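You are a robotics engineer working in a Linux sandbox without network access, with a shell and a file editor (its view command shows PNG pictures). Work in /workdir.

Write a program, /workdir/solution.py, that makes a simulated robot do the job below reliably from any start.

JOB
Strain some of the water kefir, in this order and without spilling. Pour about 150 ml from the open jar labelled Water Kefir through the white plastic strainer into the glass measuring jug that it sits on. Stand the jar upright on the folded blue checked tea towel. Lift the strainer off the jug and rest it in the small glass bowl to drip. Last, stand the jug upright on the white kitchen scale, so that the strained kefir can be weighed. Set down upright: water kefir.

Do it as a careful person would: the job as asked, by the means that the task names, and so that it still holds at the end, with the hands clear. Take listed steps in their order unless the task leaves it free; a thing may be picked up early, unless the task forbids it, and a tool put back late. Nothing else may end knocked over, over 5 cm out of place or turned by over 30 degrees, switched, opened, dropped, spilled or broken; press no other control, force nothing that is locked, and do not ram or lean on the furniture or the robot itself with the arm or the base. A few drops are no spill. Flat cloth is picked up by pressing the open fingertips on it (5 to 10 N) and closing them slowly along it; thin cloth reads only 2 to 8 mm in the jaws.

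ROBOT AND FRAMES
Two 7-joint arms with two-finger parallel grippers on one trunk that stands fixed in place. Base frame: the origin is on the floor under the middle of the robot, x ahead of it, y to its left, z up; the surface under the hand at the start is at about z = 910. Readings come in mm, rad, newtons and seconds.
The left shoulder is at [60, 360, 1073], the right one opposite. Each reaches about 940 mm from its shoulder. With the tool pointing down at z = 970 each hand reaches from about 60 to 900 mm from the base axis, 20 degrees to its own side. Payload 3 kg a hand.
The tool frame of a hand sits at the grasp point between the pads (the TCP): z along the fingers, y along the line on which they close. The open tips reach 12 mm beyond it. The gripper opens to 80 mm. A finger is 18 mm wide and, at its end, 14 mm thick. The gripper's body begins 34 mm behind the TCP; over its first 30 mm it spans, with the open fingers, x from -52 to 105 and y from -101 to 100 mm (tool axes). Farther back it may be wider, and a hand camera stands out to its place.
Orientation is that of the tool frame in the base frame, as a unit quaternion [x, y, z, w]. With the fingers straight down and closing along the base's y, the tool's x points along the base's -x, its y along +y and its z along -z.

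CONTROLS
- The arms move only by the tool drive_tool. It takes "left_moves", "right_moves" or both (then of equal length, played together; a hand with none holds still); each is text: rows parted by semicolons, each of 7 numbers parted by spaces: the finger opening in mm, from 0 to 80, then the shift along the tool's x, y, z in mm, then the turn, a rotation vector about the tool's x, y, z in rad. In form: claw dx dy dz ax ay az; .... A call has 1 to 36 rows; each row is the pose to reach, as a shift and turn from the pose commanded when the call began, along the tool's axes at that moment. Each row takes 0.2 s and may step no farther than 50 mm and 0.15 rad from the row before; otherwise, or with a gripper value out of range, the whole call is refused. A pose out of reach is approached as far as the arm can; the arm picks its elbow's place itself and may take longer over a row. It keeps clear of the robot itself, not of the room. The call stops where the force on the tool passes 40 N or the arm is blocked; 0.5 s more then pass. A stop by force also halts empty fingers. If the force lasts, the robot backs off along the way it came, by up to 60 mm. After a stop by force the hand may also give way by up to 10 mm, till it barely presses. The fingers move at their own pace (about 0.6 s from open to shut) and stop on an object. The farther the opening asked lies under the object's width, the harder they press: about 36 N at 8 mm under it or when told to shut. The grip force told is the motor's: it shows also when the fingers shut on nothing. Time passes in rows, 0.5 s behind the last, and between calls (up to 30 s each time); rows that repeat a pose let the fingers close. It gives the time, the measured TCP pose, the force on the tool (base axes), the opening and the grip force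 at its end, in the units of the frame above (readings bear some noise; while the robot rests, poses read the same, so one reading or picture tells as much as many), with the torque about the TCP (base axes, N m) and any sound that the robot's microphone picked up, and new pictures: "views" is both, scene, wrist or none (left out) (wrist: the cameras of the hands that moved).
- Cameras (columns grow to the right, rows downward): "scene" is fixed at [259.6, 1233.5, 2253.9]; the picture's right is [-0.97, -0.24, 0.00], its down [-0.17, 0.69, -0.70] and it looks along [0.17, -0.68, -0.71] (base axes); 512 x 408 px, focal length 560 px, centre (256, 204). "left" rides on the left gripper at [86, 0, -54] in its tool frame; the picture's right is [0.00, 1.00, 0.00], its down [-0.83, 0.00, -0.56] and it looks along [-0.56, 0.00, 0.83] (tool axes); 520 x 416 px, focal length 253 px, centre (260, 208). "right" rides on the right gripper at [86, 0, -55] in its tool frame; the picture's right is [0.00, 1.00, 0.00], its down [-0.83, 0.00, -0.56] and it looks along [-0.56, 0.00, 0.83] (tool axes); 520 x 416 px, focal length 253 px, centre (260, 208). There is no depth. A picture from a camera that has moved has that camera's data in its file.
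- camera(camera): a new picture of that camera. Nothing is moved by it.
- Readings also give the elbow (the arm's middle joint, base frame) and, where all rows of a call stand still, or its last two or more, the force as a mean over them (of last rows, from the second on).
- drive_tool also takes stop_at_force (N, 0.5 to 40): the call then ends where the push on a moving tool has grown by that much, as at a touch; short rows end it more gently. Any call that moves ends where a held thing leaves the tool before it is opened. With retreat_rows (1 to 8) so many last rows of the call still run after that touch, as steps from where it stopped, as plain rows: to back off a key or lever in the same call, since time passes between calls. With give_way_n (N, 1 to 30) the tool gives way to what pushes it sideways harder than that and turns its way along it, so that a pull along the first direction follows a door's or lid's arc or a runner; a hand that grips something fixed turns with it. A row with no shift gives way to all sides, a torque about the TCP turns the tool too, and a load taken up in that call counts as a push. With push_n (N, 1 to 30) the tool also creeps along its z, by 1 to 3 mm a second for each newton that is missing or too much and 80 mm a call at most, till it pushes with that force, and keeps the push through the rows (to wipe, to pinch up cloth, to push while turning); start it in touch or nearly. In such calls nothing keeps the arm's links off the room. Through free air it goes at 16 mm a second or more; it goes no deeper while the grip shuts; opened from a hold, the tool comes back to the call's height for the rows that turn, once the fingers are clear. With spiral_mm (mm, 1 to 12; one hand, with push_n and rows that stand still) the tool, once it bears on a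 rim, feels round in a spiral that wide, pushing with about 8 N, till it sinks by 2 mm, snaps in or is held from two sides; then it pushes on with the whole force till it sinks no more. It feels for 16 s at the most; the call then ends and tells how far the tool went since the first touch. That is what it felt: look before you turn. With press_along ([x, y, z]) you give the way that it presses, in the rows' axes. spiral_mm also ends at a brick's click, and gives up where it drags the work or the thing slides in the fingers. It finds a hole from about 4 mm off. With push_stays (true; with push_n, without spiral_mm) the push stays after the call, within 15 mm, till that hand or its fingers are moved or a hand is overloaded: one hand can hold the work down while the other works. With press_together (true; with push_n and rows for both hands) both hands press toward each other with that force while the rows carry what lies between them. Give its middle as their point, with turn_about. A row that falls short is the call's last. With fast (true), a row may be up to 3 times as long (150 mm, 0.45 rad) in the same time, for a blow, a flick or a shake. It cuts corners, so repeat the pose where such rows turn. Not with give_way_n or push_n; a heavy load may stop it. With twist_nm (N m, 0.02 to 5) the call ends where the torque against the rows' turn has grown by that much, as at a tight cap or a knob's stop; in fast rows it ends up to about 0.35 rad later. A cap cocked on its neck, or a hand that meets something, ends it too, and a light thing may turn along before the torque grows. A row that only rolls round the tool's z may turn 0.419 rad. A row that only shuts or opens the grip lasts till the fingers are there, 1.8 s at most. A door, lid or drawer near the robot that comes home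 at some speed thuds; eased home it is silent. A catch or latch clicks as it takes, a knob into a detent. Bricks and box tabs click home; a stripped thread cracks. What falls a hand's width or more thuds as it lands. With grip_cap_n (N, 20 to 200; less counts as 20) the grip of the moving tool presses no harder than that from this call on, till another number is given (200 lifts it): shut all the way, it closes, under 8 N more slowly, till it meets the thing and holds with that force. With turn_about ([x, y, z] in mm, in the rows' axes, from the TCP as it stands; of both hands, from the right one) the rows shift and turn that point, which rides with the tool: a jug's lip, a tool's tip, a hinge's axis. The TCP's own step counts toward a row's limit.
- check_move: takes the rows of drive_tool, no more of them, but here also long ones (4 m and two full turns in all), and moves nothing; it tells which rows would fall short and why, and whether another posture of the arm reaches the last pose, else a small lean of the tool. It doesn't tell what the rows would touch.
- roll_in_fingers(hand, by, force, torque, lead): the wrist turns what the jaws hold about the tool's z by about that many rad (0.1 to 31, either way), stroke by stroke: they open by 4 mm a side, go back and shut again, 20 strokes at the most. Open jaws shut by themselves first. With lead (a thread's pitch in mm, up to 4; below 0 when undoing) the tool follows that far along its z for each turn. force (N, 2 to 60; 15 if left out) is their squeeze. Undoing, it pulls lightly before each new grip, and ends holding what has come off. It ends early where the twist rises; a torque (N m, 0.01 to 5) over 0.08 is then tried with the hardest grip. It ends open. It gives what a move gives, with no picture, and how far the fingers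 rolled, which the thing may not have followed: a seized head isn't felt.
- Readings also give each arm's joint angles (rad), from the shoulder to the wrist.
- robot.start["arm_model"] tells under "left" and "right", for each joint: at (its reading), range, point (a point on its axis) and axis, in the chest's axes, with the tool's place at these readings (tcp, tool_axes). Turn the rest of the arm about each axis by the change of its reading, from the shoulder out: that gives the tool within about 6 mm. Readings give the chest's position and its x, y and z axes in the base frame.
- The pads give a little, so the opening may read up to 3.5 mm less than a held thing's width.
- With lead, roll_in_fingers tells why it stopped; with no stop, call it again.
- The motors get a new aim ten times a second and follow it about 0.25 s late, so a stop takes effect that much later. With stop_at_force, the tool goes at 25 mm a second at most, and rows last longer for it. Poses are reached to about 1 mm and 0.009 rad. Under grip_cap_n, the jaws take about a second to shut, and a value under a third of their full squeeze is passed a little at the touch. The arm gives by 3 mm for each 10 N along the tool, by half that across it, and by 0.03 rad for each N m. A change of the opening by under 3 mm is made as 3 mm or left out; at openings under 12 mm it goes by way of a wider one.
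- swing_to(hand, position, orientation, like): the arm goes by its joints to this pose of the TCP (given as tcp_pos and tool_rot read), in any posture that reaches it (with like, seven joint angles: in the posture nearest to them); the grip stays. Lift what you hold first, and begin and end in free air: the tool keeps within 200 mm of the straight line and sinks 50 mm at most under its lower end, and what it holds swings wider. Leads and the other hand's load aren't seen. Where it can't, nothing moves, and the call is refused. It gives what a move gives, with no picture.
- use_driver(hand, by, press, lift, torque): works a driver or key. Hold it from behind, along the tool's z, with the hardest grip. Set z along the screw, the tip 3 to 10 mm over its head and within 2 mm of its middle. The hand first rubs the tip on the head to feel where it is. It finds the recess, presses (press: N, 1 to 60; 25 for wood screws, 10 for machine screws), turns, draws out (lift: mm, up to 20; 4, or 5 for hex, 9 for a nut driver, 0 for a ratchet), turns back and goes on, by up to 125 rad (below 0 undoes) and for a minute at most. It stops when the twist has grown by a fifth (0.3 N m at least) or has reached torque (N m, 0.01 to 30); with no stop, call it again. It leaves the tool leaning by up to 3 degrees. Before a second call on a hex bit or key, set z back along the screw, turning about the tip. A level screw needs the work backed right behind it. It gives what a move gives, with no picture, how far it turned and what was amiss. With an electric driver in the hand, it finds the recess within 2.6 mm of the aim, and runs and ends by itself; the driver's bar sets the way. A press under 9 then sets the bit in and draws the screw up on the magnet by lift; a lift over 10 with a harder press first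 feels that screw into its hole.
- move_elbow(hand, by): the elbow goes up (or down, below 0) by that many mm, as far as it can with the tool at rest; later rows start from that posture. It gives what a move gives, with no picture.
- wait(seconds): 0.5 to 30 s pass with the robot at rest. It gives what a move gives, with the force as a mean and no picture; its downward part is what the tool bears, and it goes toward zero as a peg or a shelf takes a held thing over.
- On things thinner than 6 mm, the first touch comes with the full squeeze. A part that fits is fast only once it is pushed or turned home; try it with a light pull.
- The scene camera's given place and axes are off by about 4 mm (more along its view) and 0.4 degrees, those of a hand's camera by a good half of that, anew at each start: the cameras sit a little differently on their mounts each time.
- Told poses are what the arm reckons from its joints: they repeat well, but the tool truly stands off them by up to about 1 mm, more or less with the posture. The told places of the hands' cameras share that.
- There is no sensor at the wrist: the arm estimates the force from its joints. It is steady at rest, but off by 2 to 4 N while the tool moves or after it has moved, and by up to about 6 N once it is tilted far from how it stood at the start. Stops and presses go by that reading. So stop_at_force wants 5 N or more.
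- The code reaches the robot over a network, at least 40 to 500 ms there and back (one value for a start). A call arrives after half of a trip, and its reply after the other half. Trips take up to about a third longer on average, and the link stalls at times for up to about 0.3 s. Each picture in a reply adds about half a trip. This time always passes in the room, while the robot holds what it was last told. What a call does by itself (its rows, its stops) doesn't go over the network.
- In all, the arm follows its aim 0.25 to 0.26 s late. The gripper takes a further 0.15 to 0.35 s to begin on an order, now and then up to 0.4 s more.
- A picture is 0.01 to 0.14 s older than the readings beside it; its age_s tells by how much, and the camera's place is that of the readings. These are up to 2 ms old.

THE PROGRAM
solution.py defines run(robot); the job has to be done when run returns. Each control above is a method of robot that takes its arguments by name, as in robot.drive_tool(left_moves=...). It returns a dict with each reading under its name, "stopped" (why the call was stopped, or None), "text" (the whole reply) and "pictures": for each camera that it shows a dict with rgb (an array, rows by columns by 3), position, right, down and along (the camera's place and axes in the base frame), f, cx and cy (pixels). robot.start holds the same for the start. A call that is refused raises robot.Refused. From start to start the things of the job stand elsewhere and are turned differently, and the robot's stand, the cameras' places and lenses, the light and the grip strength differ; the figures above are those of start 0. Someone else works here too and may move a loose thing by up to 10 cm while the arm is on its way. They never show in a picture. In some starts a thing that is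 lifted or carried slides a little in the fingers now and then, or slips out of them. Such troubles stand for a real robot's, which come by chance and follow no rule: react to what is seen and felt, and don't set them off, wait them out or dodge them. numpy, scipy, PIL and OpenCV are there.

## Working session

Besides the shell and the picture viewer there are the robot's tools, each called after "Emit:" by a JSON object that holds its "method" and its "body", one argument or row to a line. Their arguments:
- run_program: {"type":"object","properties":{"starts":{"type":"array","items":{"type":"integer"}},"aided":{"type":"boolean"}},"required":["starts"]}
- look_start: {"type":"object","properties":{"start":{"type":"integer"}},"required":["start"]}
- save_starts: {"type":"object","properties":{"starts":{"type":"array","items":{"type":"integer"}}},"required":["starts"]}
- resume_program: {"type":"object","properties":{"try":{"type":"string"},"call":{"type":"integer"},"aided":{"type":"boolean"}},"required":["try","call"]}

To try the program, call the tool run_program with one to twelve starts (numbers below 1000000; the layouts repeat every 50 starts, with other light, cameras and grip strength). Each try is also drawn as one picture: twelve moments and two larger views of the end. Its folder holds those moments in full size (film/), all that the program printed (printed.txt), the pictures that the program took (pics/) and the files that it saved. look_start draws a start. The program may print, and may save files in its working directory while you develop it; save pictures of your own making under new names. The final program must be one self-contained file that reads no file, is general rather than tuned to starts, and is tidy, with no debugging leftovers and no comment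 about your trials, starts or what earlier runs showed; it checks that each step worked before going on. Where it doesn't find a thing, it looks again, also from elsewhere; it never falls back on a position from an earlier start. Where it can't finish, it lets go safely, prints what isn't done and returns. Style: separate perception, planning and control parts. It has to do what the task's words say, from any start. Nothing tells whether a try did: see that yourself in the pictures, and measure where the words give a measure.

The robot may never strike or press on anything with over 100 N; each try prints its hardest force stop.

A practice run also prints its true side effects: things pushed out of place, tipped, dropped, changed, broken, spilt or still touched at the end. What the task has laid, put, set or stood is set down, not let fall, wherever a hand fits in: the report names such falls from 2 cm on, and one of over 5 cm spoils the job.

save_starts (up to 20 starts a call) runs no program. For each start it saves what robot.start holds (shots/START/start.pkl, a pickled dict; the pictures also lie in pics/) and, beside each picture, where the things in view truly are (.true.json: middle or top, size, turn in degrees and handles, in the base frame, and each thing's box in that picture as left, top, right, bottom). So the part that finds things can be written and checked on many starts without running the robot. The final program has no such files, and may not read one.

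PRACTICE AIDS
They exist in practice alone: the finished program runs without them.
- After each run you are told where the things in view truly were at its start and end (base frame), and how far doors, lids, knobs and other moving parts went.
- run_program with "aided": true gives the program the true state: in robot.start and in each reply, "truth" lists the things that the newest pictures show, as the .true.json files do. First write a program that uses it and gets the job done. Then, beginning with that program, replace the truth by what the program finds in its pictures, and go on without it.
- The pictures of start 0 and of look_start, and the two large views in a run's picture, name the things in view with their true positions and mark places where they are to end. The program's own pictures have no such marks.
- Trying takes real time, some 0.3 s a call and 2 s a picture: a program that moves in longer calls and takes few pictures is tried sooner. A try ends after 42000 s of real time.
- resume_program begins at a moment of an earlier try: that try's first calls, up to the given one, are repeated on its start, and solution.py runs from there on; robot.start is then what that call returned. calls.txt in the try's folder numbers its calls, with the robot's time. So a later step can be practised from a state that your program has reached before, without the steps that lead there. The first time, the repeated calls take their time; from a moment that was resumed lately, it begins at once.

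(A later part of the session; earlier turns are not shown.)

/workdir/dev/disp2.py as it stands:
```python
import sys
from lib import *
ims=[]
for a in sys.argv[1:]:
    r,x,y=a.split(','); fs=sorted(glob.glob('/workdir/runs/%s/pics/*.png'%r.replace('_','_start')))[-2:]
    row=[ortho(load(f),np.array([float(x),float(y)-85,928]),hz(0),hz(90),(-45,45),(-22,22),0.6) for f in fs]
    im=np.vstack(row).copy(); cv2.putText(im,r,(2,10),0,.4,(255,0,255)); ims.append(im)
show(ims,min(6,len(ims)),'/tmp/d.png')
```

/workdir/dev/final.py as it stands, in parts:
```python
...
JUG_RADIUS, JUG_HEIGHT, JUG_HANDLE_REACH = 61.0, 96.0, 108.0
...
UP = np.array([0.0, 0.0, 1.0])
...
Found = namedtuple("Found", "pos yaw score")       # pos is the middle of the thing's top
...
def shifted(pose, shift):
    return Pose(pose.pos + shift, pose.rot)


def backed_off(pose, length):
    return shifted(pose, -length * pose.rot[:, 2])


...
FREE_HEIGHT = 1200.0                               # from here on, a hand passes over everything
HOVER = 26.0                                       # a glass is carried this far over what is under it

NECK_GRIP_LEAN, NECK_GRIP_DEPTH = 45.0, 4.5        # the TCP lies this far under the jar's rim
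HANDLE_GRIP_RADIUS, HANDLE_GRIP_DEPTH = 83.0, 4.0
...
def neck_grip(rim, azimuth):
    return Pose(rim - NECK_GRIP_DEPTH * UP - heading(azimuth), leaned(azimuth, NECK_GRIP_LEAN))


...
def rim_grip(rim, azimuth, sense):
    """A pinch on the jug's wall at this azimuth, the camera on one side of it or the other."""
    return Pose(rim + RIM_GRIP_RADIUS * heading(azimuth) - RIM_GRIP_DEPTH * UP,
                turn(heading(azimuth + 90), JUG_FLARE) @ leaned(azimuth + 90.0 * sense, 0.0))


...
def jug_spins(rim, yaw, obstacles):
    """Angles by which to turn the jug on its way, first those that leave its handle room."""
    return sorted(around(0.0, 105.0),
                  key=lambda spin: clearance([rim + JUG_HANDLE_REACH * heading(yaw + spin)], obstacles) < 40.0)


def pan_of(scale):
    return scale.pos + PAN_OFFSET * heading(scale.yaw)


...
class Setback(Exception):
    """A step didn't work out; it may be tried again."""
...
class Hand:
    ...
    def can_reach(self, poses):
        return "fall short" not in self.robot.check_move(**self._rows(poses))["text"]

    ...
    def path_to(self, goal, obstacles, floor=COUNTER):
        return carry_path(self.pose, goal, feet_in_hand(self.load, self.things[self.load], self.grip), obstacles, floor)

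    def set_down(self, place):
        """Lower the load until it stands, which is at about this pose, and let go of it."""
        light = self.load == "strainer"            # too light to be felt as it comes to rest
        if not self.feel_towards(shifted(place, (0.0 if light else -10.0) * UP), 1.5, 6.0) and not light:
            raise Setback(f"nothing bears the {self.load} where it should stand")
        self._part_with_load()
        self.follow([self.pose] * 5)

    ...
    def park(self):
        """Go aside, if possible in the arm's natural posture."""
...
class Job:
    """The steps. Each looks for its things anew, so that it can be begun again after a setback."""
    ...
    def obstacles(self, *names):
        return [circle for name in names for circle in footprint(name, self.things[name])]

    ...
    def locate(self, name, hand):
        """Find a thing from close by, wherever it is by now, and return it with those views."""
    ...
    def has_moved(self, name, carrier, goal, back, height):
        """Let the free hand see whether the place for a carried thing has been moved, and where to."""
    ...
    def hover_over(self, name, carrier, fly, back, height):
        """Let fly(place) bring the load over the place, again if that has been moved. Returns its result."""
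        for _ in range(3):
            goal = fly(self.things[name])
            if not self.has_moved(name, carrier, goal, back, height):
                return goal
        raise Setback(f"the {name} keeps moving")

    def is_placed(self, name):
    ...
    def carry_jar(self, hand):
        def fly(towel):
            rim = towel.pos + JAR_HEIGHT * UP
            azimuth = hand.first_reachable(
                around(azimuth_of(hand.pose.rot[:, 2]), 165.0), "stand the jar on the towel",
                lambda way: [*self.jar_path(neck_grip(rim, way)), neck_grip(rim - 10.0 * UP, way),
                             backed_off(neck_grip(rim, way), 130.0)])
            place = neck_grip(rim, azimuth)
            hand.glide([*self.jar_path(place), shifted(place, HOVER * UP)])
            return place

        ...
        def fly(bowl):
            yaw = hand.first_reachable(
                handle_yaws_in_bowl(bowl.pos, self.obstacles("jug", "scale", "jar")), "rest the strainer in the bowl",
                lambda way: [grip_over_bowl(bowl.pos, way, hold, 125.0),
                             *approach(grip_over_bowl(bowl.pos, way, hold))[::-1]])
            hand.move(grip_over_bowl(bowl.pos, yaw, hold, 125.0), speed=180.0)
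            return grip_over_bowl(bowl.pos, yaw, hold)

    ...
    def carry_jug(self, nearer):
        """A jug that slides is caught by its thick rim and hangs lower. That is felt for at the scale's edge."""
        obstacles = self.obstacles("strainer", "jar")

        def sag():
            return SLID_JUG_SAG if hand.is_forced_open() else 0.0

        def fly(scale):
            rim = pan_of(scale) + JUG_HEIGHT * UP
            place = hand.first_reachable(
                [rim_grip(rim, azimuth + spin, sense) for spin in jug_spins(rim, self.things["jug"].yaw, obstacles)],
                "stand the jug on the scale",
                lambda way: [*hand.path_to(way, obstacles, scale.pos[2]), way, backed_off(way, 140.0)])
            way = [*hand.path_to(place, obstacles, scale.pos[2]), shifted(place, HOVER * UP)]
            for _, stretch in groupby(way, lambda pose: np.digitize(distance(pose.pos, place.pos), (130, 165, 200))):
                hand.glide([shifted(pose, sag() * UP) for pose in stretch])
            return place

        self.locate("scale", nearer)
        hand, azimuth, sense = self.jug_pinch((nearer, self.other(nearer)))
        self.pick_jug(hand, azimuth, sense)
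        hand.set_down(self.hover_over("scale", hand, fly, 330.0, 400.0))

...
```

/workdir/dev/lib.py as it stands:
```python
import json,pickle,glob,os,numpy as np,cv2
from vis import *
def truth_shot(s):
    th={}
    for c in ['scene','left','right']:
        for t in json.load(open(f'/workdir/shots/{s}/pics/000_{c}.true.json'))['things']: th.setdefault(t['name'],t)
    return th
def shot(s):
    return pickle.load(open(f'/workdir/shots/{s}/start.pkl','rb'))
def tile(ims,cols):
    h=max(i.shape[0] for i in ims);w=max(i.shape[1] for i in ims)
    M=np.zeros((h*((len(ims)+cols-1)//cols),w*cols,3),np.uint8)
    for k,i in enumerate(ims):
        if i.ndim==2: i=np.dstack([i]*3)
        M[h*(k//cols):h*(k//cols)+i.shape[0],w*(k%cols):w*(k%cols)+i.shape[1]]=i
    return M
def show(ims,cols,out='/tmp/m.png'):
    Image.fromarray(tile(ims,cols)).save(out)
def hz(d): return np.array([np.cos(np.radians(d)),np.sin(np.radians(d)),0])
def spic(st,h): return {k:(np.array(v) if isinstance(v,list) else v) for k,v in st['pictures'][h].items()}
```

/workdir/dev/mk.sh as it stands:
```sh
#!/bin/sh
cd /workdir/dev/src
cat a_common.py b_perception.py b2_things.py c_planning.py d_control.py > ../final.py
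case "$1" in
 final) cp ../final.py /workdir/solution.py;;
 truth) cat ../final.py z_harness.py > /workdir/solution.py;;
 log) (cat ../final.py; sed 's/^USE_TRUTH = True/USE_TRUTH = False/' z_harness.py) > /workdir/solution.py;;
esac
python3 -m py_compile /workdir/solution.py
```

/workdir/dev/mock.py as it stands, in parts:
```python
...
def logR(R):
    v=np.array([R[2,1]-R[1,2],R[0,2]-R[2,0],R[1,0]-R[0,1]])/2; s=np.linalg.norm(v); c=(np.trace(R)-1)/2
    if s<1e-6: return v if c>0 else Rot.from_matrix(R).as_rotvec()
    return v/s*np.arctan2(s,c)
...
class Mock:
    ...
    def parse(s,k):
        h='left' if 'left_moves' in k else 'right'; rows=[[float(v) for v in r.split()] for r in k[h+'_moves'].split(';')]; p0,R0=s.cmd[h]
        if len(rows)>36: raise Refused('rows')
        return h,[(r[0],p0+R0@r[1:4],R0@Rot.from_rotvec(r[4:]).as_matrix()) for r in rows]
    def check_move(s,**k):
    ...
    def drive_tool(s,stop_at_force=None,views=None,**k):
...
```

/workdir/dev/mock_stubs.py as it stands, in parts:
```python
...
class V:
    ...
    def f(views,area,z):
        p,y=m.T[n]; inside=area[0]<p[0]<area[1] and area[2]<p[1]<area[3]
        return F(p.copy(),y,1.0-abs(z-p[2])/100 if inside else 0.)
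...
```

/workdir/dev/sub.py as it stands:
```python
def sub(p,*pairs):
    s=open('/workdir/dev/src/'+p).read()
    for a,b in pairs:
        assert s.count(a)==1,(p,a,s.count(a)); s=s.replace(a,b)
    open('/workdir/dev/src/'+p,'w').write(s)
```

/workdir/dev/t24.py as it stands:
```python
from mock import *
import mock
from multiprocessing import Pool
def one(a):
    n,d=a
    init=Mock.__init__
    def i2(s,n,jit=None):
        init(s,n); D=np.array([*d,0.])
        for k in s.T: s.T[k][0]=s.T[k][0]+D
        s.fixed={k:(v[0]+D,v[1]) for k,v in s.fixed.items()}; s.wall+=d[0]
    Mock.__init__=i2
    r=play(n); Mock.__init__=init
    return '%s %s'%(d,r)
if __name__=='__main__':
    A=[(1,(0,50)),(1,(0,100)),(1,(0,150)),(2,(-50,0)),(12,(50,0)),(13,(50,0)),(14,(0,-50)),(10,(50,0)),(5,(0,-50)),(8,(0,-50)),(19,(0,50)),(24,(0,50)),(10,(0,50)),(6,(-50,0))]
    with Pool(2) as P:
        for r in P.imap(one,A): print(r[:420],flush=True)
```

View /workdir/runs/028_start46/film.png

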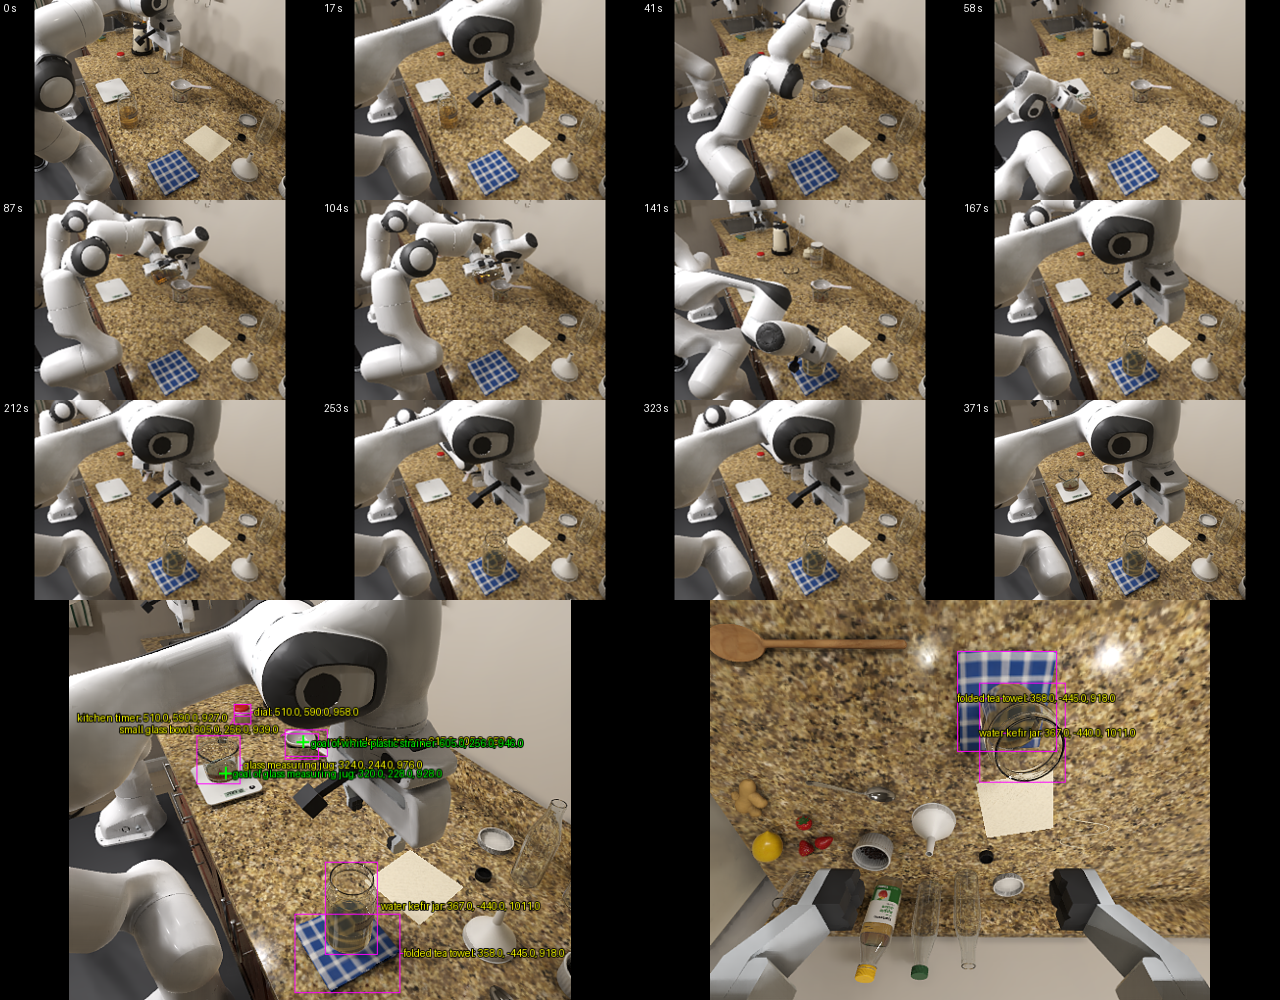

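```bash
cd /workdir/runs; grep -l "held up" */printed.txt; awk '{printf "%s:%s%s ",$1,$2,substr($4,1,2)}' 023_start42/calls.txt | sed 's/ch / /g' | tr ' ' '\n' | awk -F: '$1>80 && $1<215' | tr '\n' ' '; cd /workdir/dev; cat > x_down.py <<'E'

def run(robot):
    s=robot.start; R=Rotation.from_quat(s['left_tool_rot']).as_matrix()
    print({k:s[k] for k in s if k.startswith('left_')})
    rows=lambda n,st:'; '.join('0 %.4f %.4f %.4f 0 0 0'%tuple(R.T@np.array([0,0,-st*(i+1)])) for i in range(n))
    print(robot.check_move(left_moves=rows(24,1.5))['text'])
    for k in range(2):
        r=robot.drive_tool(left_moves=rows(24,1.5),stop_at_force=6.0); print(repr(r['stopped'])); print(r['text'][:1100])
        if r['stopped']: break
E
cat final.py x_down.py > ../solution.py
```

```text
014_start0/printed.txt
014_start1/printed.txt
014_start28/printed.txt
017_start0/printed.txt
017_start3/printed.txt
017_start7/printed.txt
019_start16/printed.txt
023_start42/printed.txt
028_start46/printed.txt
81:91.4dr 82:93.6wa 83:93.7ca 84:94.9wa 85:95.1ca 86:96.3wa 87:96.4ca 88:100.8dr 89:102.9wa 90:103.0ca 91:104.2wa 92:104.4ca 93:105.6wa 94:105.7ca 95:111.4dr 96:112.9dr 97:115.1dr 98:115.3 99:117.3dr 100:117.4ca 101:117.9 102:118.0 103:118.2 104:118.4 105:118.5 106:125.8dr 107:125.9 108:129.2dr 109:129.3ca 110:134.1dr 111:135.7dr 112:138.3sw 113:139.8dr 114:142.0dr 115:142.2 116:143.6dr 117:143.7 118:147.6dr 119:147.8ca 120:149.3dr 121:149.4ca 122:151.7sw 123:151.8 124:156.6dr 125:156.7ca 126:158.2dr 127:158.4ca 128:158.6 129:158.7 130:159.8dr 131:163.2sw 132:163.4 133:167.4dr 134:167.6ca 135:169.2dr 136:169.3ca 137:169.6 138:169.7 139:169.8 140:171.5dr 141:171.6 142:171.7 143:171.9 144:172.0 145:172.1 146:172.3 147:172.4 148:175.2dr 149:175.3ca 150:176.9dr 151:177.0ca 152:177.6 153:179.2dr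 154:179.3ca 155:181.6dr 156:184.0dr 157:186.2dr 158:188.7dr 159:189.9dr 160:190.0 161:195.1dr 162:195.2 163:201.8dr 164:201.9ca 165:204.6dr 166:208.6dr 167:210.7dr 168:213.9sw 169:215.3dr 170:217.5dr 171:217.7 172:219.9dr 173:220.0 174:226.1dr 175:226.2ca 176:227.8dr 177:227.9ca 178:228.5 179:228.7 180:228.8 181:230.4dr 182:230.6 183:233.0dr 184:233.1ca 185:234.6dr 186:234.8ca 187:235.1 188:235.3 189:235.4 190:235.5 191:235.7 192:235.8 193:235.9 194:239.3dr 195:239.5ca 196:241.0dr 197:241.1ca 198:241.4 199:245.9dr 200:246.0ca 201:248.1dr 202:250.6dr 203:252.6dr 204:254.6dr 205:254.8 206:258.7dr 207:259.7dr 208:261.0dr 209:263.2dr 210:263.3 211:268.2dr 212:268.3ca 213:272.6dr 214:274.7dr 
```

Emit:
{"method": "resume_program", "body": {
  "try": "028_start46",
  "call": 187,
  "aided": true
}}

```text
start 46: the program ran to its end; ended at 276 s after 3 calls; force stops 0; side effects: jug is still touched; picture: runs/029_start46/film.png
truly, at the start (base frame, mm): water kefir jar middle [305.0, -106.0, 994.0], turned 21.0 degrees; glass measuring jug middle [658.0, -36.0, 958.0], turned 60.0 degrees; folded tea towel middle [358.0, -445.0, 918.0], turned -89.0 degrees; white plastic strainer middle [691.0, -85.0, 996.0], turned -40.0 degrees; small glass bowl middle [605.0, 256.0, 939.0], turned -12.0 degrees; kitchen scale pan top [320.0, 228.0, 928.0], turned 0.0 degrees; white jar lid middle [840.0, 310.0, 1073.0], turned -82.0 degrees; sugar water jar middle [840.0, 310.0, 994.0], turned -82.0 degrees; cotton string middle [642.0, -224.0, 911.0]; kitchen scale tare button middle [375.0, 124.0, 929.0], slid to -0.0 (shut 0.0, open 2.0)
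truly, at the end (base frame, mm): water kefir jar middle [367.0, -440.0, 1011.0], turned 20.0 degrees; glass measuring jug middle [327.0, 242.0, 979.0], turned 45.0 degrees; folded tea towel middle [358.0, -445.0, 918.0], turned -89.0 degrees; white plastic strainer middle [570.0, 217.0, 958.0], turned -131.0 degrees; small glass bowl middle [605.0, 256.0, 939.0], turned -12.0 degrees; kitchen scale middle [320.0, 210.0, 919.0], turned 0.0 degrees; kitchen scale tare button middle [375.0, 124.0, 929.0], slid to -0.0 (shut 0.0, open 2.0); top left unit drawer middle [427.0, 500.0, 786.0], slid to 0.0 (shut 0.0, open 475.0); dial middle [510.0, 590.0, 958.0], turned to 0.0 degrees (shut 0.0, open 355.0); kitchen timer middle [510.0, 590.0, 927.0], turned -80.0 degrees
truly, parts that move: kitchen scale tare button slides from 0 (shut) to 2 (open) mm: -0 at the start, -0 to -0 on the way, -0 at the end; kettle lid turns from 0 (shut) to 82 (open) degrees: -0 at the start, -0 to -0 on the way, -0 at the end; dial turns from 0 (shut) to 355 (open) degrees: 0 at the start, 0 to 0 on the way, 0 at the end; kettle switch turns from 0 (shut) to 14 (open) degrees: 0 at the start, 0 to 0 on the way, 0 at the end; top left unit drawer slides from 0 (shut) to 475 (open) mm: 0 at the start, 0 to 0 on the way, 0 at the end
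{'left_tcp_pos': [278.7, 265.8, 1020.9], 'left_tool_rot': [0.916, 0.399, 0.019, 0.045], 'left_force': [-0.6, 1.6, -6.5], 'left_wrist_torque': [0.17, 0.01, -0.16], 'left_width': 5.7, 'left_gripper_force': 30.8, 'left_joint angles': [-1.974, 1.492, 2.363, 3.018, -0.808, 1.487, -1.237], 'left_elbow': [-8.1, 668.0, 1156.8]}
left hand would fall short: row 17, 18, 19, 20, 21, 22, 23, 24 (row 17: the arm would meet the robot's body; short by 4.0 mm and 0.0 rad; no clear posture reaches the last pose from here; it does with the tool turned by [0.175, 0.192, 0.0] rad about the base axes)
None
t: 274.5
left_tcp_pos: [279.4, 265.3, 999.3]
left_tool_rot: [0.916, 0.399, 0.019, 0.044]
left_force: [0.0, 1.4, -6.8]
left_wrist_torque: [0.12, 0.0, 0.11]
left_width: 5.7
left_gripper_force: 29.6
left_joint angles: [-1.82, 1.689, 2.182, 3.03, -1.018, 1.669, -1.096]
left_elbow: [47.0, 686.1, 1083.0]
left hand out of reach, approached as far as the arm can: row 17 (row 17: the arm would meet the robot's body; short by 4.0 mm and 0.0 rad)
right_tcp_pos: [319.1, -22.0, 1304.8]
right_tool_rot: [0.698, -0.697, -0.119, -0.117]
right_force: [-0.4, -0.9, 0.2]
right_wrist_torque: [0.11, 0.0, -0.11]
right_width: 80.1
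right_gripper_force: 0.0
right_joint angles: [0.829, -0.543, -0.009, 2.084, 0.229, 1.356, -0.775]
right_elbow: [-2.0, -429.1, 1386.2]
left joints allow a turn about the tool's z of: [0.0, -3.142]
chest position: [0.1, 0.1, 1073.0]
chest axes: [[1.0, 0.0, -0.0001], [0.0, 1.0, -0.0001], [0.0001, 0.0001, 1.0]]
None
t: 275.6
left_tcp_pos: [279.4, 265.3, 999.3]
left_tool_rot: [0.916, 0.399, 0.019, 0.044]
left_force: [0.1, 1.4, -6.7]
left_wrist_torque: [0.15, 0.0, 0.12]
left_width: 5.7
left_gripper_force: 30.5
left_joint angles: [-1.82, 1.689, 2.182, 3.03, -1.018, 1.667, -1.096]
left_elbow: [47.0, 686.1, 1083.0]
left hand out of reach, approached as far as the arm can: row 2 (row 2: the arm would meet the robot's body; short by 3.0 mm and 0.0 rad)
right_tcp_pos: [319.0, -22.0, 1304.8]
right_tool_rot: [0.698, -0.697, -0.119, -0.117]
right_force: [-0.3, -0.9, 0.3]
right_wrist_torque: [0.1, 0.01, -0.11]
right_width: 80.1
right_gripper_force: 0.0
right_joint angles: [0.829, -0.543, -0.009, 2.084, 0.229, 1.356, -0.775]
right_elbow: [-2.0, -429.1, 1386.2]
left joints allow a turn about the tool's z of: [0.0, -3.142]
chest position: [0.1, 0.1, 1073.0]
chest axes: [[1.0, 0.0, -0.0001], [0.0, 1.0, -0.0001], [0.0001, 0.0001, 1.0]]
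```

```bash
cd /workdir/dev; ./mk.sh final
```

```text
(no output)
```

```bash
cd /workdir/dev; export OMP_NUM_THREADS=1; cp final.py final_028.py; python3 - <<'E'
from sub import sub
sub('d_control.py',
("""                lambda way: [*hand.path_to(way, obstacles, scale.pos[2]), way, backed_off(way, 140.0)])
""","""                lambda way: [*hand.path_to(way, obstacles, scale.pos[2]), shifted(way, -SPARE_REACH * UP),
                             backed_off(way, 140.0)])
"""),
("""        self.locate("scale", nearer)
""","""        nearer.park()
        self.locate("scale", nearer)
"""))
sub('c_planning.py',
("""HOVER = 26.0                                       # a glass is carried this far over what is under it
""","""HOVER = 26.0                                       # a glass is carried this far over what is under it
SPARE_REACH = 30.0                                 # a folded arm may move otherwise than its check foretold
"""))
E
./mk.sh final; python3 mock.py | awk '{print $5,$NF}' | sort | uniq -c; python3 mock.py 43 | cut -c1-300; python3 t24.py | awk '{print $7,$NF}' | sort | uniq -c
cat > x_down.py <<'E'

def run(robot):
    job=Job(robot); L=job.left
    print(L.measured.pos, robot.start['left_joint angles'], L.width)
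    scale=Found(np.array([322.,210.,928.]),90.,1); jug=Found(np.array([651.,-51.,1006.]),60.,1)
    job.things.update(scale=scale,jug=jug,strainer=Found(np.array([605.,256.,976.]),-131.,1),jar=Found(np.array([367.,-440.,1095.]),0,1))
    L.load='jug'; L.grip=shifted(L.pose,-28*UP); L.opening=0.; ob=job.obstacles('strainer','jar'); rim=pan_of(scale)+JUG_HEIGHT*UP
    for spin in jug_spins(rim,60.,ob):
        w=rim_grip(rim,150+spin,-1)
        print(spin,''.join('-Y'[L.can_reach([*L.path_to(w,ob,928.),shifted(w,-d*UP),backed_off(w,140.)])] for d in (0,15,30,50)),end=' | ')
E
cat final.py x_down.py > ../solution.py
```

```text
     30 YYY {}
43 391s 214c ml143 YYY ['pick right (0, 18, 15) -40', 'pick right (0, 5, 15) -82', 'pick right (180, 20, 0) -113', 'pick left (180, 20, 0) 154', 'JUG l 150 -1 [799   0]'] {}
     14 YYY {}
```

Emit:
{"method": "resume_program", "body": {
  "try": "028_start46",
  "call": 179,
  "aided": true
}}

```text
start 46: the program ran to its end; ended at 271 s after 60 calls; force stops 0; side effects: jug is still touched; picture: runs/030_start46/film.png
truly, at the start (base frame, mm): water kefir jar middle [305.0, -106.0, 994.0], turned 21.0 degrees; glass measuring jug middle [658.0, -36.0, 958.0], turned 60.0 degrees; folded tea towel middle [358.0, -445.0, 918.0], turned -89.0 degrees; white plastic strainer middle [691.0, -85.0, 996.0], turned -40.0 degrees; small glass bowl middle [605.0, 256.0, 939.0], turned -12.0 degrees; kitchen scale pan top [320.0, 228.0, 928.0], turned 0.0 degrees; white jar lid middle [840.0, 310.0, 1073.0], turned -82.0 degrees; sugar water jar middle [840.0, 310.0, 994.0], turned -82.0 degrees; cotton string middle [642.0, -224.0, 911.0]; kitchen scale tare button middle [375.0, 124.0, 929.0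], slid to -0.0 (shut 0.0, open 2.0)
truly, at the end (base frame, mm): water kefir jar middle [367.0, -440.0, 1011.0], turned 20.0 degrees; glass measuring jug middle [652.0, -33.0, 983.0], turned 59.0 degrees; folded tea towel middle [358.0, -445.0, 918.0], turned -89.0 degrees; white plastic strainer middle [570.0, 217.0, 958.0], turned -131.0 degrees; small glass bowl middle [605.0, 256.0, 939.0], turned -12.0 degrees; kitchen scale pan top [320.0, 228.0, 928.0], turned 0.0 degrees; cotton string middle [642.0, -224.0, 911.0]; kitchen scale middle [320.0, 210.0, 919.0], turned 0.0 degrees; muslin jar cover middle [580.0, -390.0, 910.0], its own corners [[485.0, -328.0, 910.0], [518.0, -485.0, 910.0], [675.0, -452.0, 910.0], [642.0, -295.0, 910.0]], 100% lying open; sugar water jar middle [840.0, 310.0, 994.0], turned -82.0 degrees; white jar lid middle [840.0, 310.0, 1073.0], turned -82.0 degrees; white jar lid middle [850.0, -380.0, 918.0], turned -70.0 degrees
truly, parts that move: kitchen scale tare button slides from 0 (shut) to 2 (open) mm: -0 at the start, -0 to -0 on the way, -0 at the end; kettle lid turns from 0 (shut) to 82 (open) degrees: -0 at the start, -0 to -0 on the way, -0 at the end; dial turns from 0 (shut) to 355 (open) degrees: 0 at the start, 0 to 0 on the way, 0 at the end; kettle switch turns from 0 (shut) to 14 (open) degrees: 0 at the start, 0 to 0 on the way, 0 at the end; top left unit drawer slides from 0 (shut) to 475 (open) mm: 0 at the start, 0 to 0 on the way, 0 at the end
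[ 599.7  -22.4 1002.4] [-0.307, 0.672, 1.122, 1.752, -0.724, 1.07, -1.016] 5.7
0.0 Y--- | -15.0 YY-- | 15.0 Y--- | -30.0 YYY- | 30.0 YY-- | -45.0 YYYY | 45.0 YYY- | -60.0 YYYY | 60.0 YYYY | -75.0 YYYY | 75.0 YYYY | -90.0 YYYY | 90.0 YYYY | -105.0 YYYY | 105.0 YYYY |
```

```bash
cd /workdir/dev; ./mk.sh final
```

```text
(no output)
```

```bash
cd /workdir/dev; ./mk.sh final; cmp final.py ../solution.py && echo clean; awk 'length>120' ../solution.py | wc -l; python3 -m pyflakes ../solution.py 2>&1 | head; ls ../runs | sed 's/.*start//' | sort -n | uniq | tr '\n' ' '
```

```text
clean
0
python3.13: No module named pyflakes
0 1 2 3 4 5 6 7 8 9 10 11 12 13 14 15 16 17 23 24 27 28 30 31 32 33 34 35 36 37 38 39 40 41 42 43 44 45 46 47 48 49 50 100 150 200 
```

Emit:
{"method": "run_program", "body": {
  "starts": [93,96,51,59,68],
  "aided": false
}}

```text
start 93: the program ran to its end; ended at 454 s after 693 calls; force stops 0; side effects: none; picture: runs/031_start93/film.png
truly, at the start (base frame, mm): water kefir jar middle [526.0, -55.0, 994.0], turned 13.0 degrees; glass measuring jug middle [808.0, 14.0, 958.0], turned 60.0 degrees; folded tea towel middle [433.0, -263.0, 918.0], turned 26.0 degrees; white plastic strainer middle [841.0, -35.0, 996.0], turned -40.0 degrees; small glass bowl middle [829.0, 286.0, 939.0], turned 156.0 degrees; kitchen scale pan top [470.0, 278.0, 928.0], turned 0.0 degrees; kitchen scale middle [470.0, 260.0, 919.0], turned 0.0 degrees; kitchen scale tare button middle [525.0, 174.0, 929.0], slid to -0.0 (shut 0.0, open 2.0)
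truly, at the end (base frame, mm): water kefir jar middle [434.0, -258.0, 1011.0], turned 12.0 degrees; glass measuring jug middle [477.0, 292.0, 976.0], turned 60.0 degrees; folded tea towel middle [433.0, -263.0, 918.0], turned 26.0 degrees; white plastic strainer middle [799.0, 246.0, 958.0], turned -129.0 degrees; small glass bowl middle [829.0, 286.0, 939.0], turned 156.0 degrees; kitchen scale pan top [470.0, 278.0, 928.0], turned 0.0 degrees; wooden spoon middle [420.0, -700.0, 918.0], turned -90.0 degrees
truly, parts that move: kitchen scale tare button slides from 0 (shut) to 2 (open) mm: -0 at the start, -0 to -0 on the way, -0 at the end; kettle switch turns from 0 (shut) to 14 (open) degrees: 0 at the start, 0 to 0 on the way, 0 at the end; dial turns from 0 (shut) to 355 (open) degrees: 0 at the start, 0 to 0 on the way, 0 at the end
Setback: the jar slipped out of the fingers
The jug holds about 148 ml. Done.

start 96: the program ran to its end; ended at 277 s after 210 calls; force stops 0; side effects: none; picture: runs/031_start96/film.png
truly, at the start (base frame, mm): water kefir jar middle [305.0, -106.0, 994.0], turned 21.0 degrees; glass measuring jug middle [658.0, -36.0, 958.0], turned 60.0 degrees; folded tea towel middle [358.0, -445.0, 918.0], turned -89.0 degrees; white plastic strainer middle [691.0, -85.0, 996.0], turned -40.0 degrees; small glass bowl middle [605.0, 256.0, 939.0], turned -12.0 degrees; kitchen scale pan top [320.0, 228.0, 928.0], turned 0.0 degrees; white jar lid middle [840.0, 310.0, 1073.0], turned -82.0 degrees; kitchen scale middle [320.0, 210.0, 919.0], turned 0.0 degrees; cotton string middle [642.0, -225.0, 911.0]; muslin jar cover middle [580.0, -390.0, 910.0], its own corners [[485.0, -328.0, 910.0],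 [518.0, -485.0, 910.0], [675.0, -452.0, 910.0], [642.0, -295.0, 910.0]], 100% lying open; sugar water jar middle [840.0, 310.0, 994.0], turned -82.0 degrees; dial middle [510.0, 590.0, 958.0], turned to 0.0 degrees (shut 0.0, open 355.0)
truly, at the end (base frame, mm): water kefir jar middle [366.0, -438.0, 1011.0], turned 15.0 degrees; glass measuring jug middle [335.0, 241.0, 976.0], turned 18.0 degrees; folded tea towel middle [358.0, -445.0, 918.0], turned -89.0 degrees; white plastic strainer middle [570.0, 220.0, 958.0], turned -131.0 degrees; small glass bowl middle [605.0, 256.0, 939.0], turned -12.0 degrees; kitchen scale pan top [320.0, 228.0, 928.0], turned 0.0 degrees; dial middle [510.0, 590.0, 958.0], turned to 0.0 degrees (shut 0.0, open 355.0); kitchen timer middle [510.0, 590.0, 927.0], turned -80.0 degrees; kettle lid middle [721.0, 654.0, 1125.0], turned to -0.0 degrees (shut 0.0, open 82.0)
truly, parts that move: dial turns from 0 (shut) to 355 (open) degrees: 0 at the start, 0 to 0 on the way, 0 at the end; kitchen scale tare button slides from 0 (shut) to 2 (open) mm: -0 at the start, -0 to -0 on the way, -0 at the end; kettle lid turns from 0 (shut) to 82 (open) degrees: -0 at the start, -0 to -0 on the way, -0 at the end; kettle switch turns from 0 (shut) to 14 (open) degrees: 0 at the start, 0 to 0 on the way, 0 at the end
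The jug holds about 146 ml. Done.

start 51: the program ran to its end; ended at 443 s after 477 calls; force stops 0; side effects: none; picture: runs/031_start51/film.png
truly, at the start (base frame, mm): water kefir jar middle [523.0, -176.0, 994.0], turned -126.0 degrees; glass measuring jug middle [808.0, -86.0, 958.0], turned 60.0 degrees; folded tea towel middle [444.0, -416.0, 918.0], turned -49.0 degrees; white plastic strainer middle [841.0, -135.0, 996.0], turned -40.0 degrees; small glass bowl middle [778.0, 347.0, 939.0], turned 93.0 degrees; kitchen scale pan top [470.0, 178.0, 928.0], turned 0.0 degrees; cotton string middle [792.0, -275.0, 911.0]; muslin jar cover middle [730.0, -440.0, 910.0], its own corners [[635.0, -379.0, 910.0], [668.0, -535.0, 910.0], [825.0, -502.0, 910.0], [792.0, -345.0, 910.0]], 100% lying open; kitchen scale tare button middle [525.0, 74.0, 929.0], slid to -0.0 (shut 0.0, open 2.0)
truly, at the end (base frame, mm): water kefir jar middle [448.0, -419.0, 1011.0], turned -143.0 degrees; glass measuring jug middle [473.0, 194.0, 976.0], turned 58.0 degrees; folded tea towel middle [444.0, -416.0, 918.0], turned -48.0 degrees; white plastic strainer middle [749.0, 302.0, 964.0], turned -130.0 degrees; small glass bowl middle [778.0, 347.0, 939.0], turned 93.0 degrees; kitchen scale pan top [470.0, 178.0, 928.0], turned 0.0 degrees
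truly, parts that move: kitchen scale tare button slides from 0 (shut) to 2 (open) mm: -0 at the start, -0 to -0 on the way, -0 at the end; dial turns from 0 (shut) to 355 (open) degrees: 0 at the start, 0 to 0 on the way, 0 at the end; kettle lid turns from 0 (shut) to 82 (open) degrees: -0 at the start, -0 to -0 on the way, -0 at the end; kettle switch turns from 0 (shut) to 14 (open) degrees: 0 at the start, 0 to 0 on the way, 0 at the end
The jug holds about 151 ml. Done.

start 59: the program ran to its end; ended at 524 s after 342 calls; force stops 0; side effects: none; picture: runs/031_start59/film.png
truly, at the start (base frame, mm): water kefir jar middle [329.0, -130.0, 994.0], turned 132.0 degrees; glass measuring jug middle [708.0, -36.0, 958.0], turned 60.0 degrees; folded tea towel middle [352.0, -383.0, 918.0], turned -65.0 degrees; white plastic strainer middle [741.0, -85.0, 996.0], turned -40.0 degrees; small glass bowl middle [699.0, 393.0, 939.0], turned 20.0 degrees; kitchen scale pan top [370.0, 228.0, 928.0], turned 0.0 degrees; white jar lid middle [890.0, 310.0, 1073.0], turned -82.0 degrees; sugar water jar middle [890.0, 310.0, 994.0], turned -82.0 degrees; kitchen scale tare button middle [425.0, 124.0, 929.0], slid to -0.0 (shut 0.0, open 2.0); kitchen scale middle [370.0, 210.0, 919.0], turned 0.0 degrees; sugar bowl lid middle [900.0, 440.0, 986.0], turned -90.0 degrees; kettle lid middle [771.0, 655.0, 1125.0], turned to -0.0 degrees (shut 0.0, open 82.0); dial middle [560.0, 590.0, 958.0], turned to 0.0 degrees (shut 0.0, open 355.0)
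truly, at the end (base frame, mm): water kefir jar middle [357.0, -385.0, 1011.0], turned 93.0 degrees; glass measuring jug middle [377.0, 243.0, 976.0], turned 54.0 degrees; folded tea towel middle [352.0, -383.0, 918.0], turned -65.0 degrees; white plastic strainer middle [664.0, 355.0, 958.0], turned -130.0 degrees; small glass bowl middle [699.0, 393.0, 939.0], turned 20.0 degrees; kitchen scale pan top [370.0, 228.0, 928.0], turned 0.0 degrees; dial middle [560.0, 590.0, 958.0], turned to 0.0 degrees (shut 0.0, open 355.0); kitchen timer middle [560.0, 590.0, 927.0], turned -80.0 degrees
truly, parts that move: kitchen scale tare button slides from 0 (shut) to 2 (open) mm: -0 at the start, -0 to -0 on the way, -0 at the end; kettle lid turns from 0 (shut) to 82 (open) degrees: -0 at the start, -0 to -0 on the way, -0 at the end; dial turns from 0 (shut) to 355 (open) degrees: 0 at the start, 0 to 0 on the way, 0 at the end; kettle switch turns from 0 (shut) to 14 (open) degrees: 0 at the start, 0 to 0 on the way, 0 at the end
Setback: the jar slipped out of the fingers
Setback: the jar has slid in the fingers
Setback: the right hand was held up: out of reach
The jug holds about 155 ml. Done.

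start 68: the program ran to its end; ended at 284 s after 223 calls; force stops 0; side effects: none; picture: runs/031_start68/film.png
truly, at the start (base frame, mm): water kefir jar middle [390.0, -131.0, 994.0], turned -39.0 degrees; glass measuring jug middle [758.0, -36.0, 958.0], turned 60.0 degrees; folded tea towel middle [400.0, -339.0, 918.0], turned -76.0 degrees; white plastic strainer middle [791.0, -85.0, 996.0], turned -40.0 degrees; small glass bowl middle [668.0, 409.0, 939.0], turned 122.0 degrees; kitchen scale pan top [420.0, 228.0, 928.0], turned 0.0 degrees; white jar lid middle [940.0, 310.0, 1073.0], turned -82.0 degrees; kettle lid middle [821.0, 655.0, 1125.0], turned to -0.0 degrees (shut 0.0, open 82.0)
truly, at the end (base frame, mm): water kefir jar middle [404.0, -340.0, 1011.0], turned -24.0 degrees; glass measuring jug middle [425.0, 241.0, 976.0], turned 57.0 degrees; folded tea towel middle [399.0, -339.0, 918.0], turned -77.0 degrees; white plastic strainer middle [644.0, 361.0, 958.0], turned -121.0 degrees; small glass bowl middle [667.0, 408.0, 939.0], turned 122.0 degrees; kitchen scale pan top [420.0, 228.0, 928.0], turned 0.0 degrees; dial middle [610.0, 590.0, 958.0], turned to 0.0 degrees (shut 0.0, open 355.0)
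truly, parts that move: kettle lid turns from 0 (shut) to 82 (open) degrees: -0 at the start, -0 to -0 on the way, -0 at the end; kitchen scale tare button slides from 0 (shut) to 2 (open) mm: -0 at the start, -0 to -0 on the way, -0 at the end; dial turns from 0 (shut) to 355 (open) degrees: 0 at the start, 0 to 0 on the way, 0 at the end; kettle switch turns from 0 (shut) to 14 (open) degrees: 0 at the start, 0 to 0 on the way, 0 at the end
The jug holds about 155 ml. Done.
```

```bash
cd /workdir/dev; export OMP_NUM_THREADS=1; python3 disp2.py 031_93,470,260 031_96,320,210 031_51,470,160 031_59,370,210 031_68,420,210; cd ../runs; awk '{printf "%s:%s%s ",$1,$2,substr($4,1,2)}' 031_start59/calls.txt | sed 's/ch / /g' | tr ' ' '\n' | awk -F: '$1>40 && $1<240' | tr '\n' ' '
```

```text
41:50.6dr 42:50.9ca 43:52.6dr 44:52.9ca 45:53.4 46:57.2dr 47:57.5ca 48:63.1dr 49:63.4ca 50:66.7dr 51:68.9dr 52:69.2ca 53:71.5dr 54:73.7dr 55:76.2dr 56:76.4 57:78.0dr 58:81.6sw 59:81.9 60:82.2 61:82.5 62:82.8 63:83.1 64:83.4 65:83.7 66:89.1dr 67:89.4ca 68:91.1dr 69:91.4ca 70:92.1 71:92.4 72:92.7 73:96.3dr 74:96.6ca 75:98.4dr 76:98.7ca 77:99.2 78:103.0dr 79:103.3ca 80:108.4dr 81:108.7ca 82:112.1dr 83:114.3dr 84:114.6ca 85:117.2dr 86:117.5ca 87:122.9dr 88:123.1ca 89:130.6dr 90:130.9ca 91:135.4dr 92:135.7 93:137.1dr 94:140.1sw 95:148.1dr 96:151.9dr 97:153.7dr 98:155.3dr 99:157.7dr 100:158.0 101:159.6dr 102:163.8sw 103:164.1 104:164.3 105:164.6 106:164.9 107:165.2 108:165.5 109:165.8 110:171.2dr 111:171.5ca 112:173.3dr 113:173.6ca 114:174.4 115:174.7 116:175.0 117:175.3 118:175.6 119:175.9 120:178.5dr 121:178.8ca 122:180.6dr 123:180.9ca 124:181.4 125:184.8dr 126:185.1ca 127:190.2dr 128:190.5ca 129:193.9dr 130:196.1dr 131:196.3ca 132:198.9dr 133:199.2ca 134:201.1dr 135:201.4ca 136:208.9dr 137:209.2ca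 138:211.8dr 139:212.1ca 140:216.8dr 141:217.1ca 142:218.4dr 143:218.7ca 144:220.1dr 145:220.4ca 146:221.7dr 147:222.0ca 148:223.4dr 149:223.7ca 150:225.1dr 151:225.4ca 152:226.7dr 153:227.0ca 154:228.4dr 155:228.7ca 156:230.1dr 157:230.3ca 158:231.7dr 159:234.0wa 160:234.3ca 161:235.7wa 162:236.0ca 163:237.5wa 164:237.8ca 165:242.9dr 166:245.2wa 167:245.5ca 168:247.0wa 169:247.3ca 170:248.7wa 171:249.0ca 172:254.8dr 173:259.1dr 174:259.4ca 175:260.1 176:260.4 177:260.7 178:261.0 179:261.4 180:268.4dr 181:268.7 182:272.1dr 183:272.4ca 184:274.8dr 185:276.9sw 186:284.3dr 187:290.2dr 188:292.0dr 189:293.7dr 190:296.1dr 191:296.3 192:297.9dr 193:300.7sw 194:301.0 195:303.5dr 196:303.8ca 197:305.5dr 198:305.8ca 199:306.4 200:306.6 201:306.9 202:307.2 203:312.0dr 204:312.3ca 205:314.1dr 206:314.3ca 207:314.8 208:318.5dr 209:318.8ca 210:323.9dr 211:324.2ca 212:327.7dr 213:329.9dr 214:330.2ca 215:332.8dr 216:333.0ca 217:333.7 218:334.0 219:334.3 220:334.7 221:335.0 222:335.3 223:341.7dr 224:342.0 225:346.8dr 226:347.1ca 227:351.6dr 228:353.5dr 229:355.5sw 230:357.1dr 231:359.5dr 232:359.8 233:361.4dr 234:361.7 235:365.7dr 236:366.0ca 237:367.7dr 238:368.0ca 239:370.7sw 
```

View /tmp/d.png

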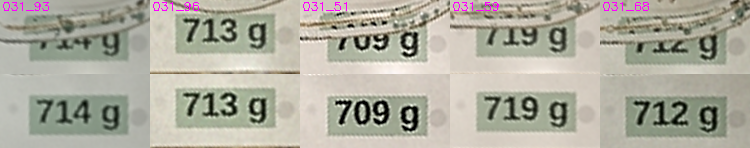

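View /workdir/runs/031_start59/film.png

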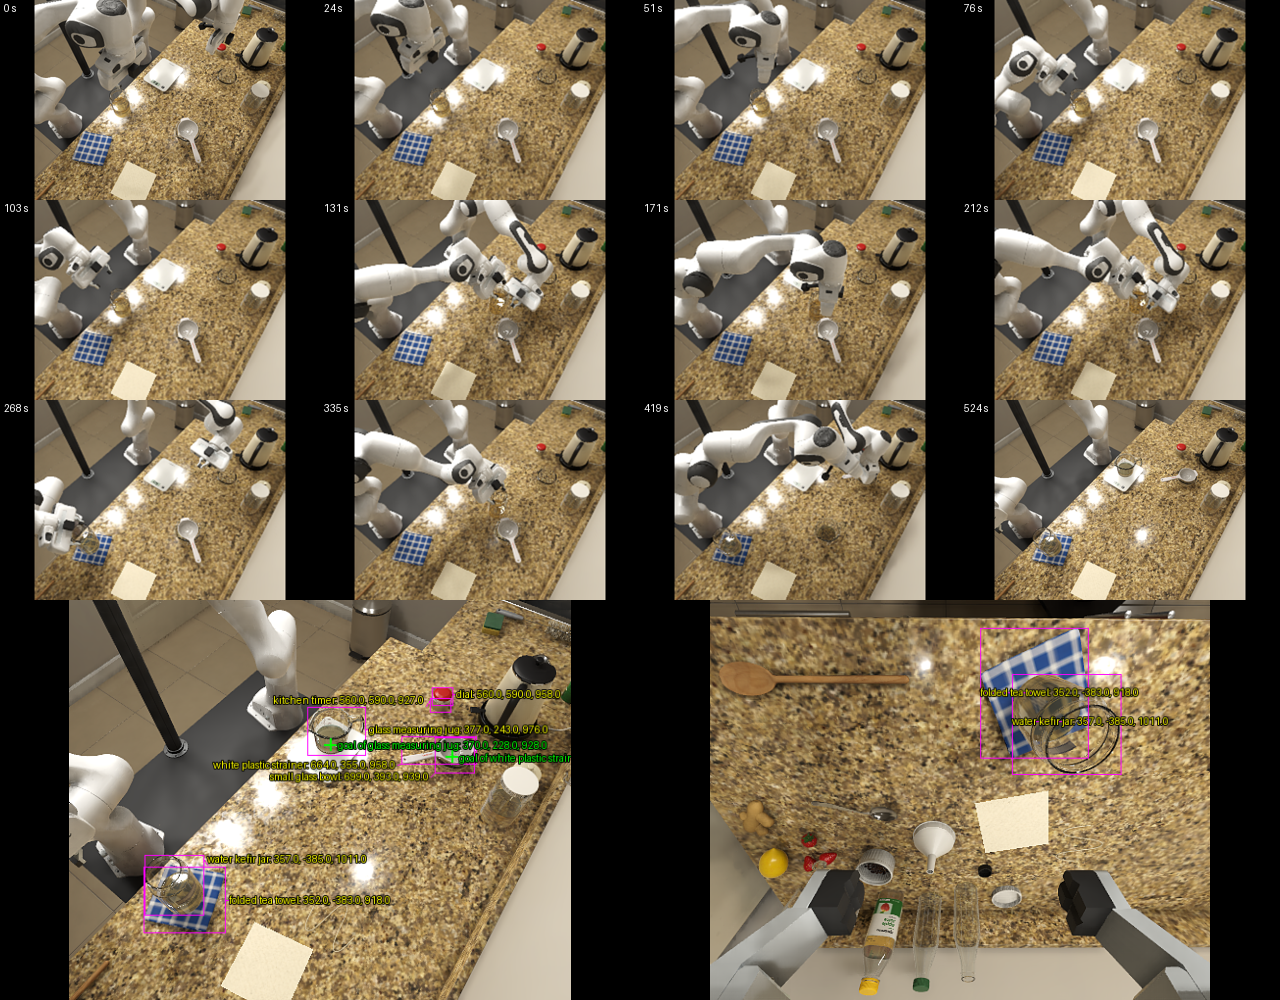

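```bash
cd /workdir/dev; export OMP_NUM_THREADS=1; cp final.py final_031.py; python3 - <<'E'
from sub import sub
sub('d_control.py',
('''        """Let fly(place) bring the load over the place, again if that has been moved. Returns its result."""
        for _ in range(3):
            goal = fly(self.things[name])
            if not self.has_moved(name, carrier, goal, back, height):
                return goal
        raise Setback(f"the {name} keeps moving")
''','''        """Let fly(place) bring the load over the place, and return the pose for setting it down that this gives.

        It flies again if the arm can't go down from where it has arrived, or if the place has been moved.
        """
        for _ in range(5):
            goal = fly(self.things[name])
            can_go_down = carrier.can_reach([shifted(goal, -OVERSHOOT * UP)])
            if can_go_down and not self.has_moved(name, carrier, goal, back, height):
                return goal
        raise Setback(f"the {carrier.side} hand can't get down to the {name}")
'''),
("shifted(place, (0.0 if light else -10.0) * UP)","shifted(place, (0.0 if light else -OVERSHOOT) * UP)"),
("neck_grip(rim - 10.0 * UP, way),","neck_grip(rim - SPARE_REACH * UP, way),"))
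sub('c_planning.py',
("""SPARE_REACH = 30.0 ""","""OVERSHOOT = 10.0                                   # its place is felt for this far under where it is expected
SPARE_REACH = 30.0 """))
E
./mk.sh final; awk 'length>120' final.py; python3 mock.py | awk '{print $5,$NF}' | sort | uniq -c; python3 mock.py 43 | cut -c1-300; python3 t24.py | awk '{print $7,$NF}' | sort | uniq -c
cat > t30.py <<'E'
from mock import *
import mock
from multiprocessing import Pool
# make the first descent over each place unreachable in the pose of arrival, to exercise the second flight
orig=Mock.check_move
def cm(s,**k):
    names=[f.name for f in traceback.extract_stack()]
    h,rows=s.parse(k)
    if h in s.held:
        s.bad=getattr(s,'bad',{}); n=s.held[h][0]
        if names[-3]=='hover_over' and n not in s.bad: s.bad[n]=(rows[-1][1],rows[-1][2])
        if n in s.bad and any(np.linalg.norm(p-s.bad[n][0])<35 and np.linalg.norm(logR(R.T@s.bad[n][1]))<.1 and p[2]<s.bad[n][0][2]+12 for _,p,R in rows): return dict(text='would fall short',stopped=None)
    return orig(s,**k)
Mock.check_move=cm
if __name__=='__main__':
    with Pool(2) as P:
        for r in P.imap(play,(0,1,5,9,18,24)): print(r[:300])
E
python3 t30.py
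```

```text
     30 YYY {}
43 391s 214c ml143 YYY ['pick right (0, 18, 15) -40', 'pick right (0, 5, 15) -82', 'pick right (180, 20, 0) -113', 'pick left (180, 20, 0) 154', 'JUG l 150 -1 [799   0]'] {}
     14 YYY {}
0 267s 153c ml143 YYY ['JUG l 150 -1 [699   0]'] {}
1 378s 205c ml143 YYY ['pick right (0, 5, 15) -40', 'pick right (180, 20, 0) -126', 'pick left (180, 20, 0) 148', 'JUG r 150 -1 [ 799 -100]'] {}
5 274s 153c ml143 YYY ['JUG l 150 1 [649 -50]'] {}
9 276s 153c ml143 YYY ['JUG l 150 1 [699 -50]'] {}
18 274s 153c ml143 YYY ['far290+70', 'JUG l 150 1 [749 -50]'] {}
24 268s 153c ml143 YYY ['JUG l 150 -1 [649  49]'] {}
```

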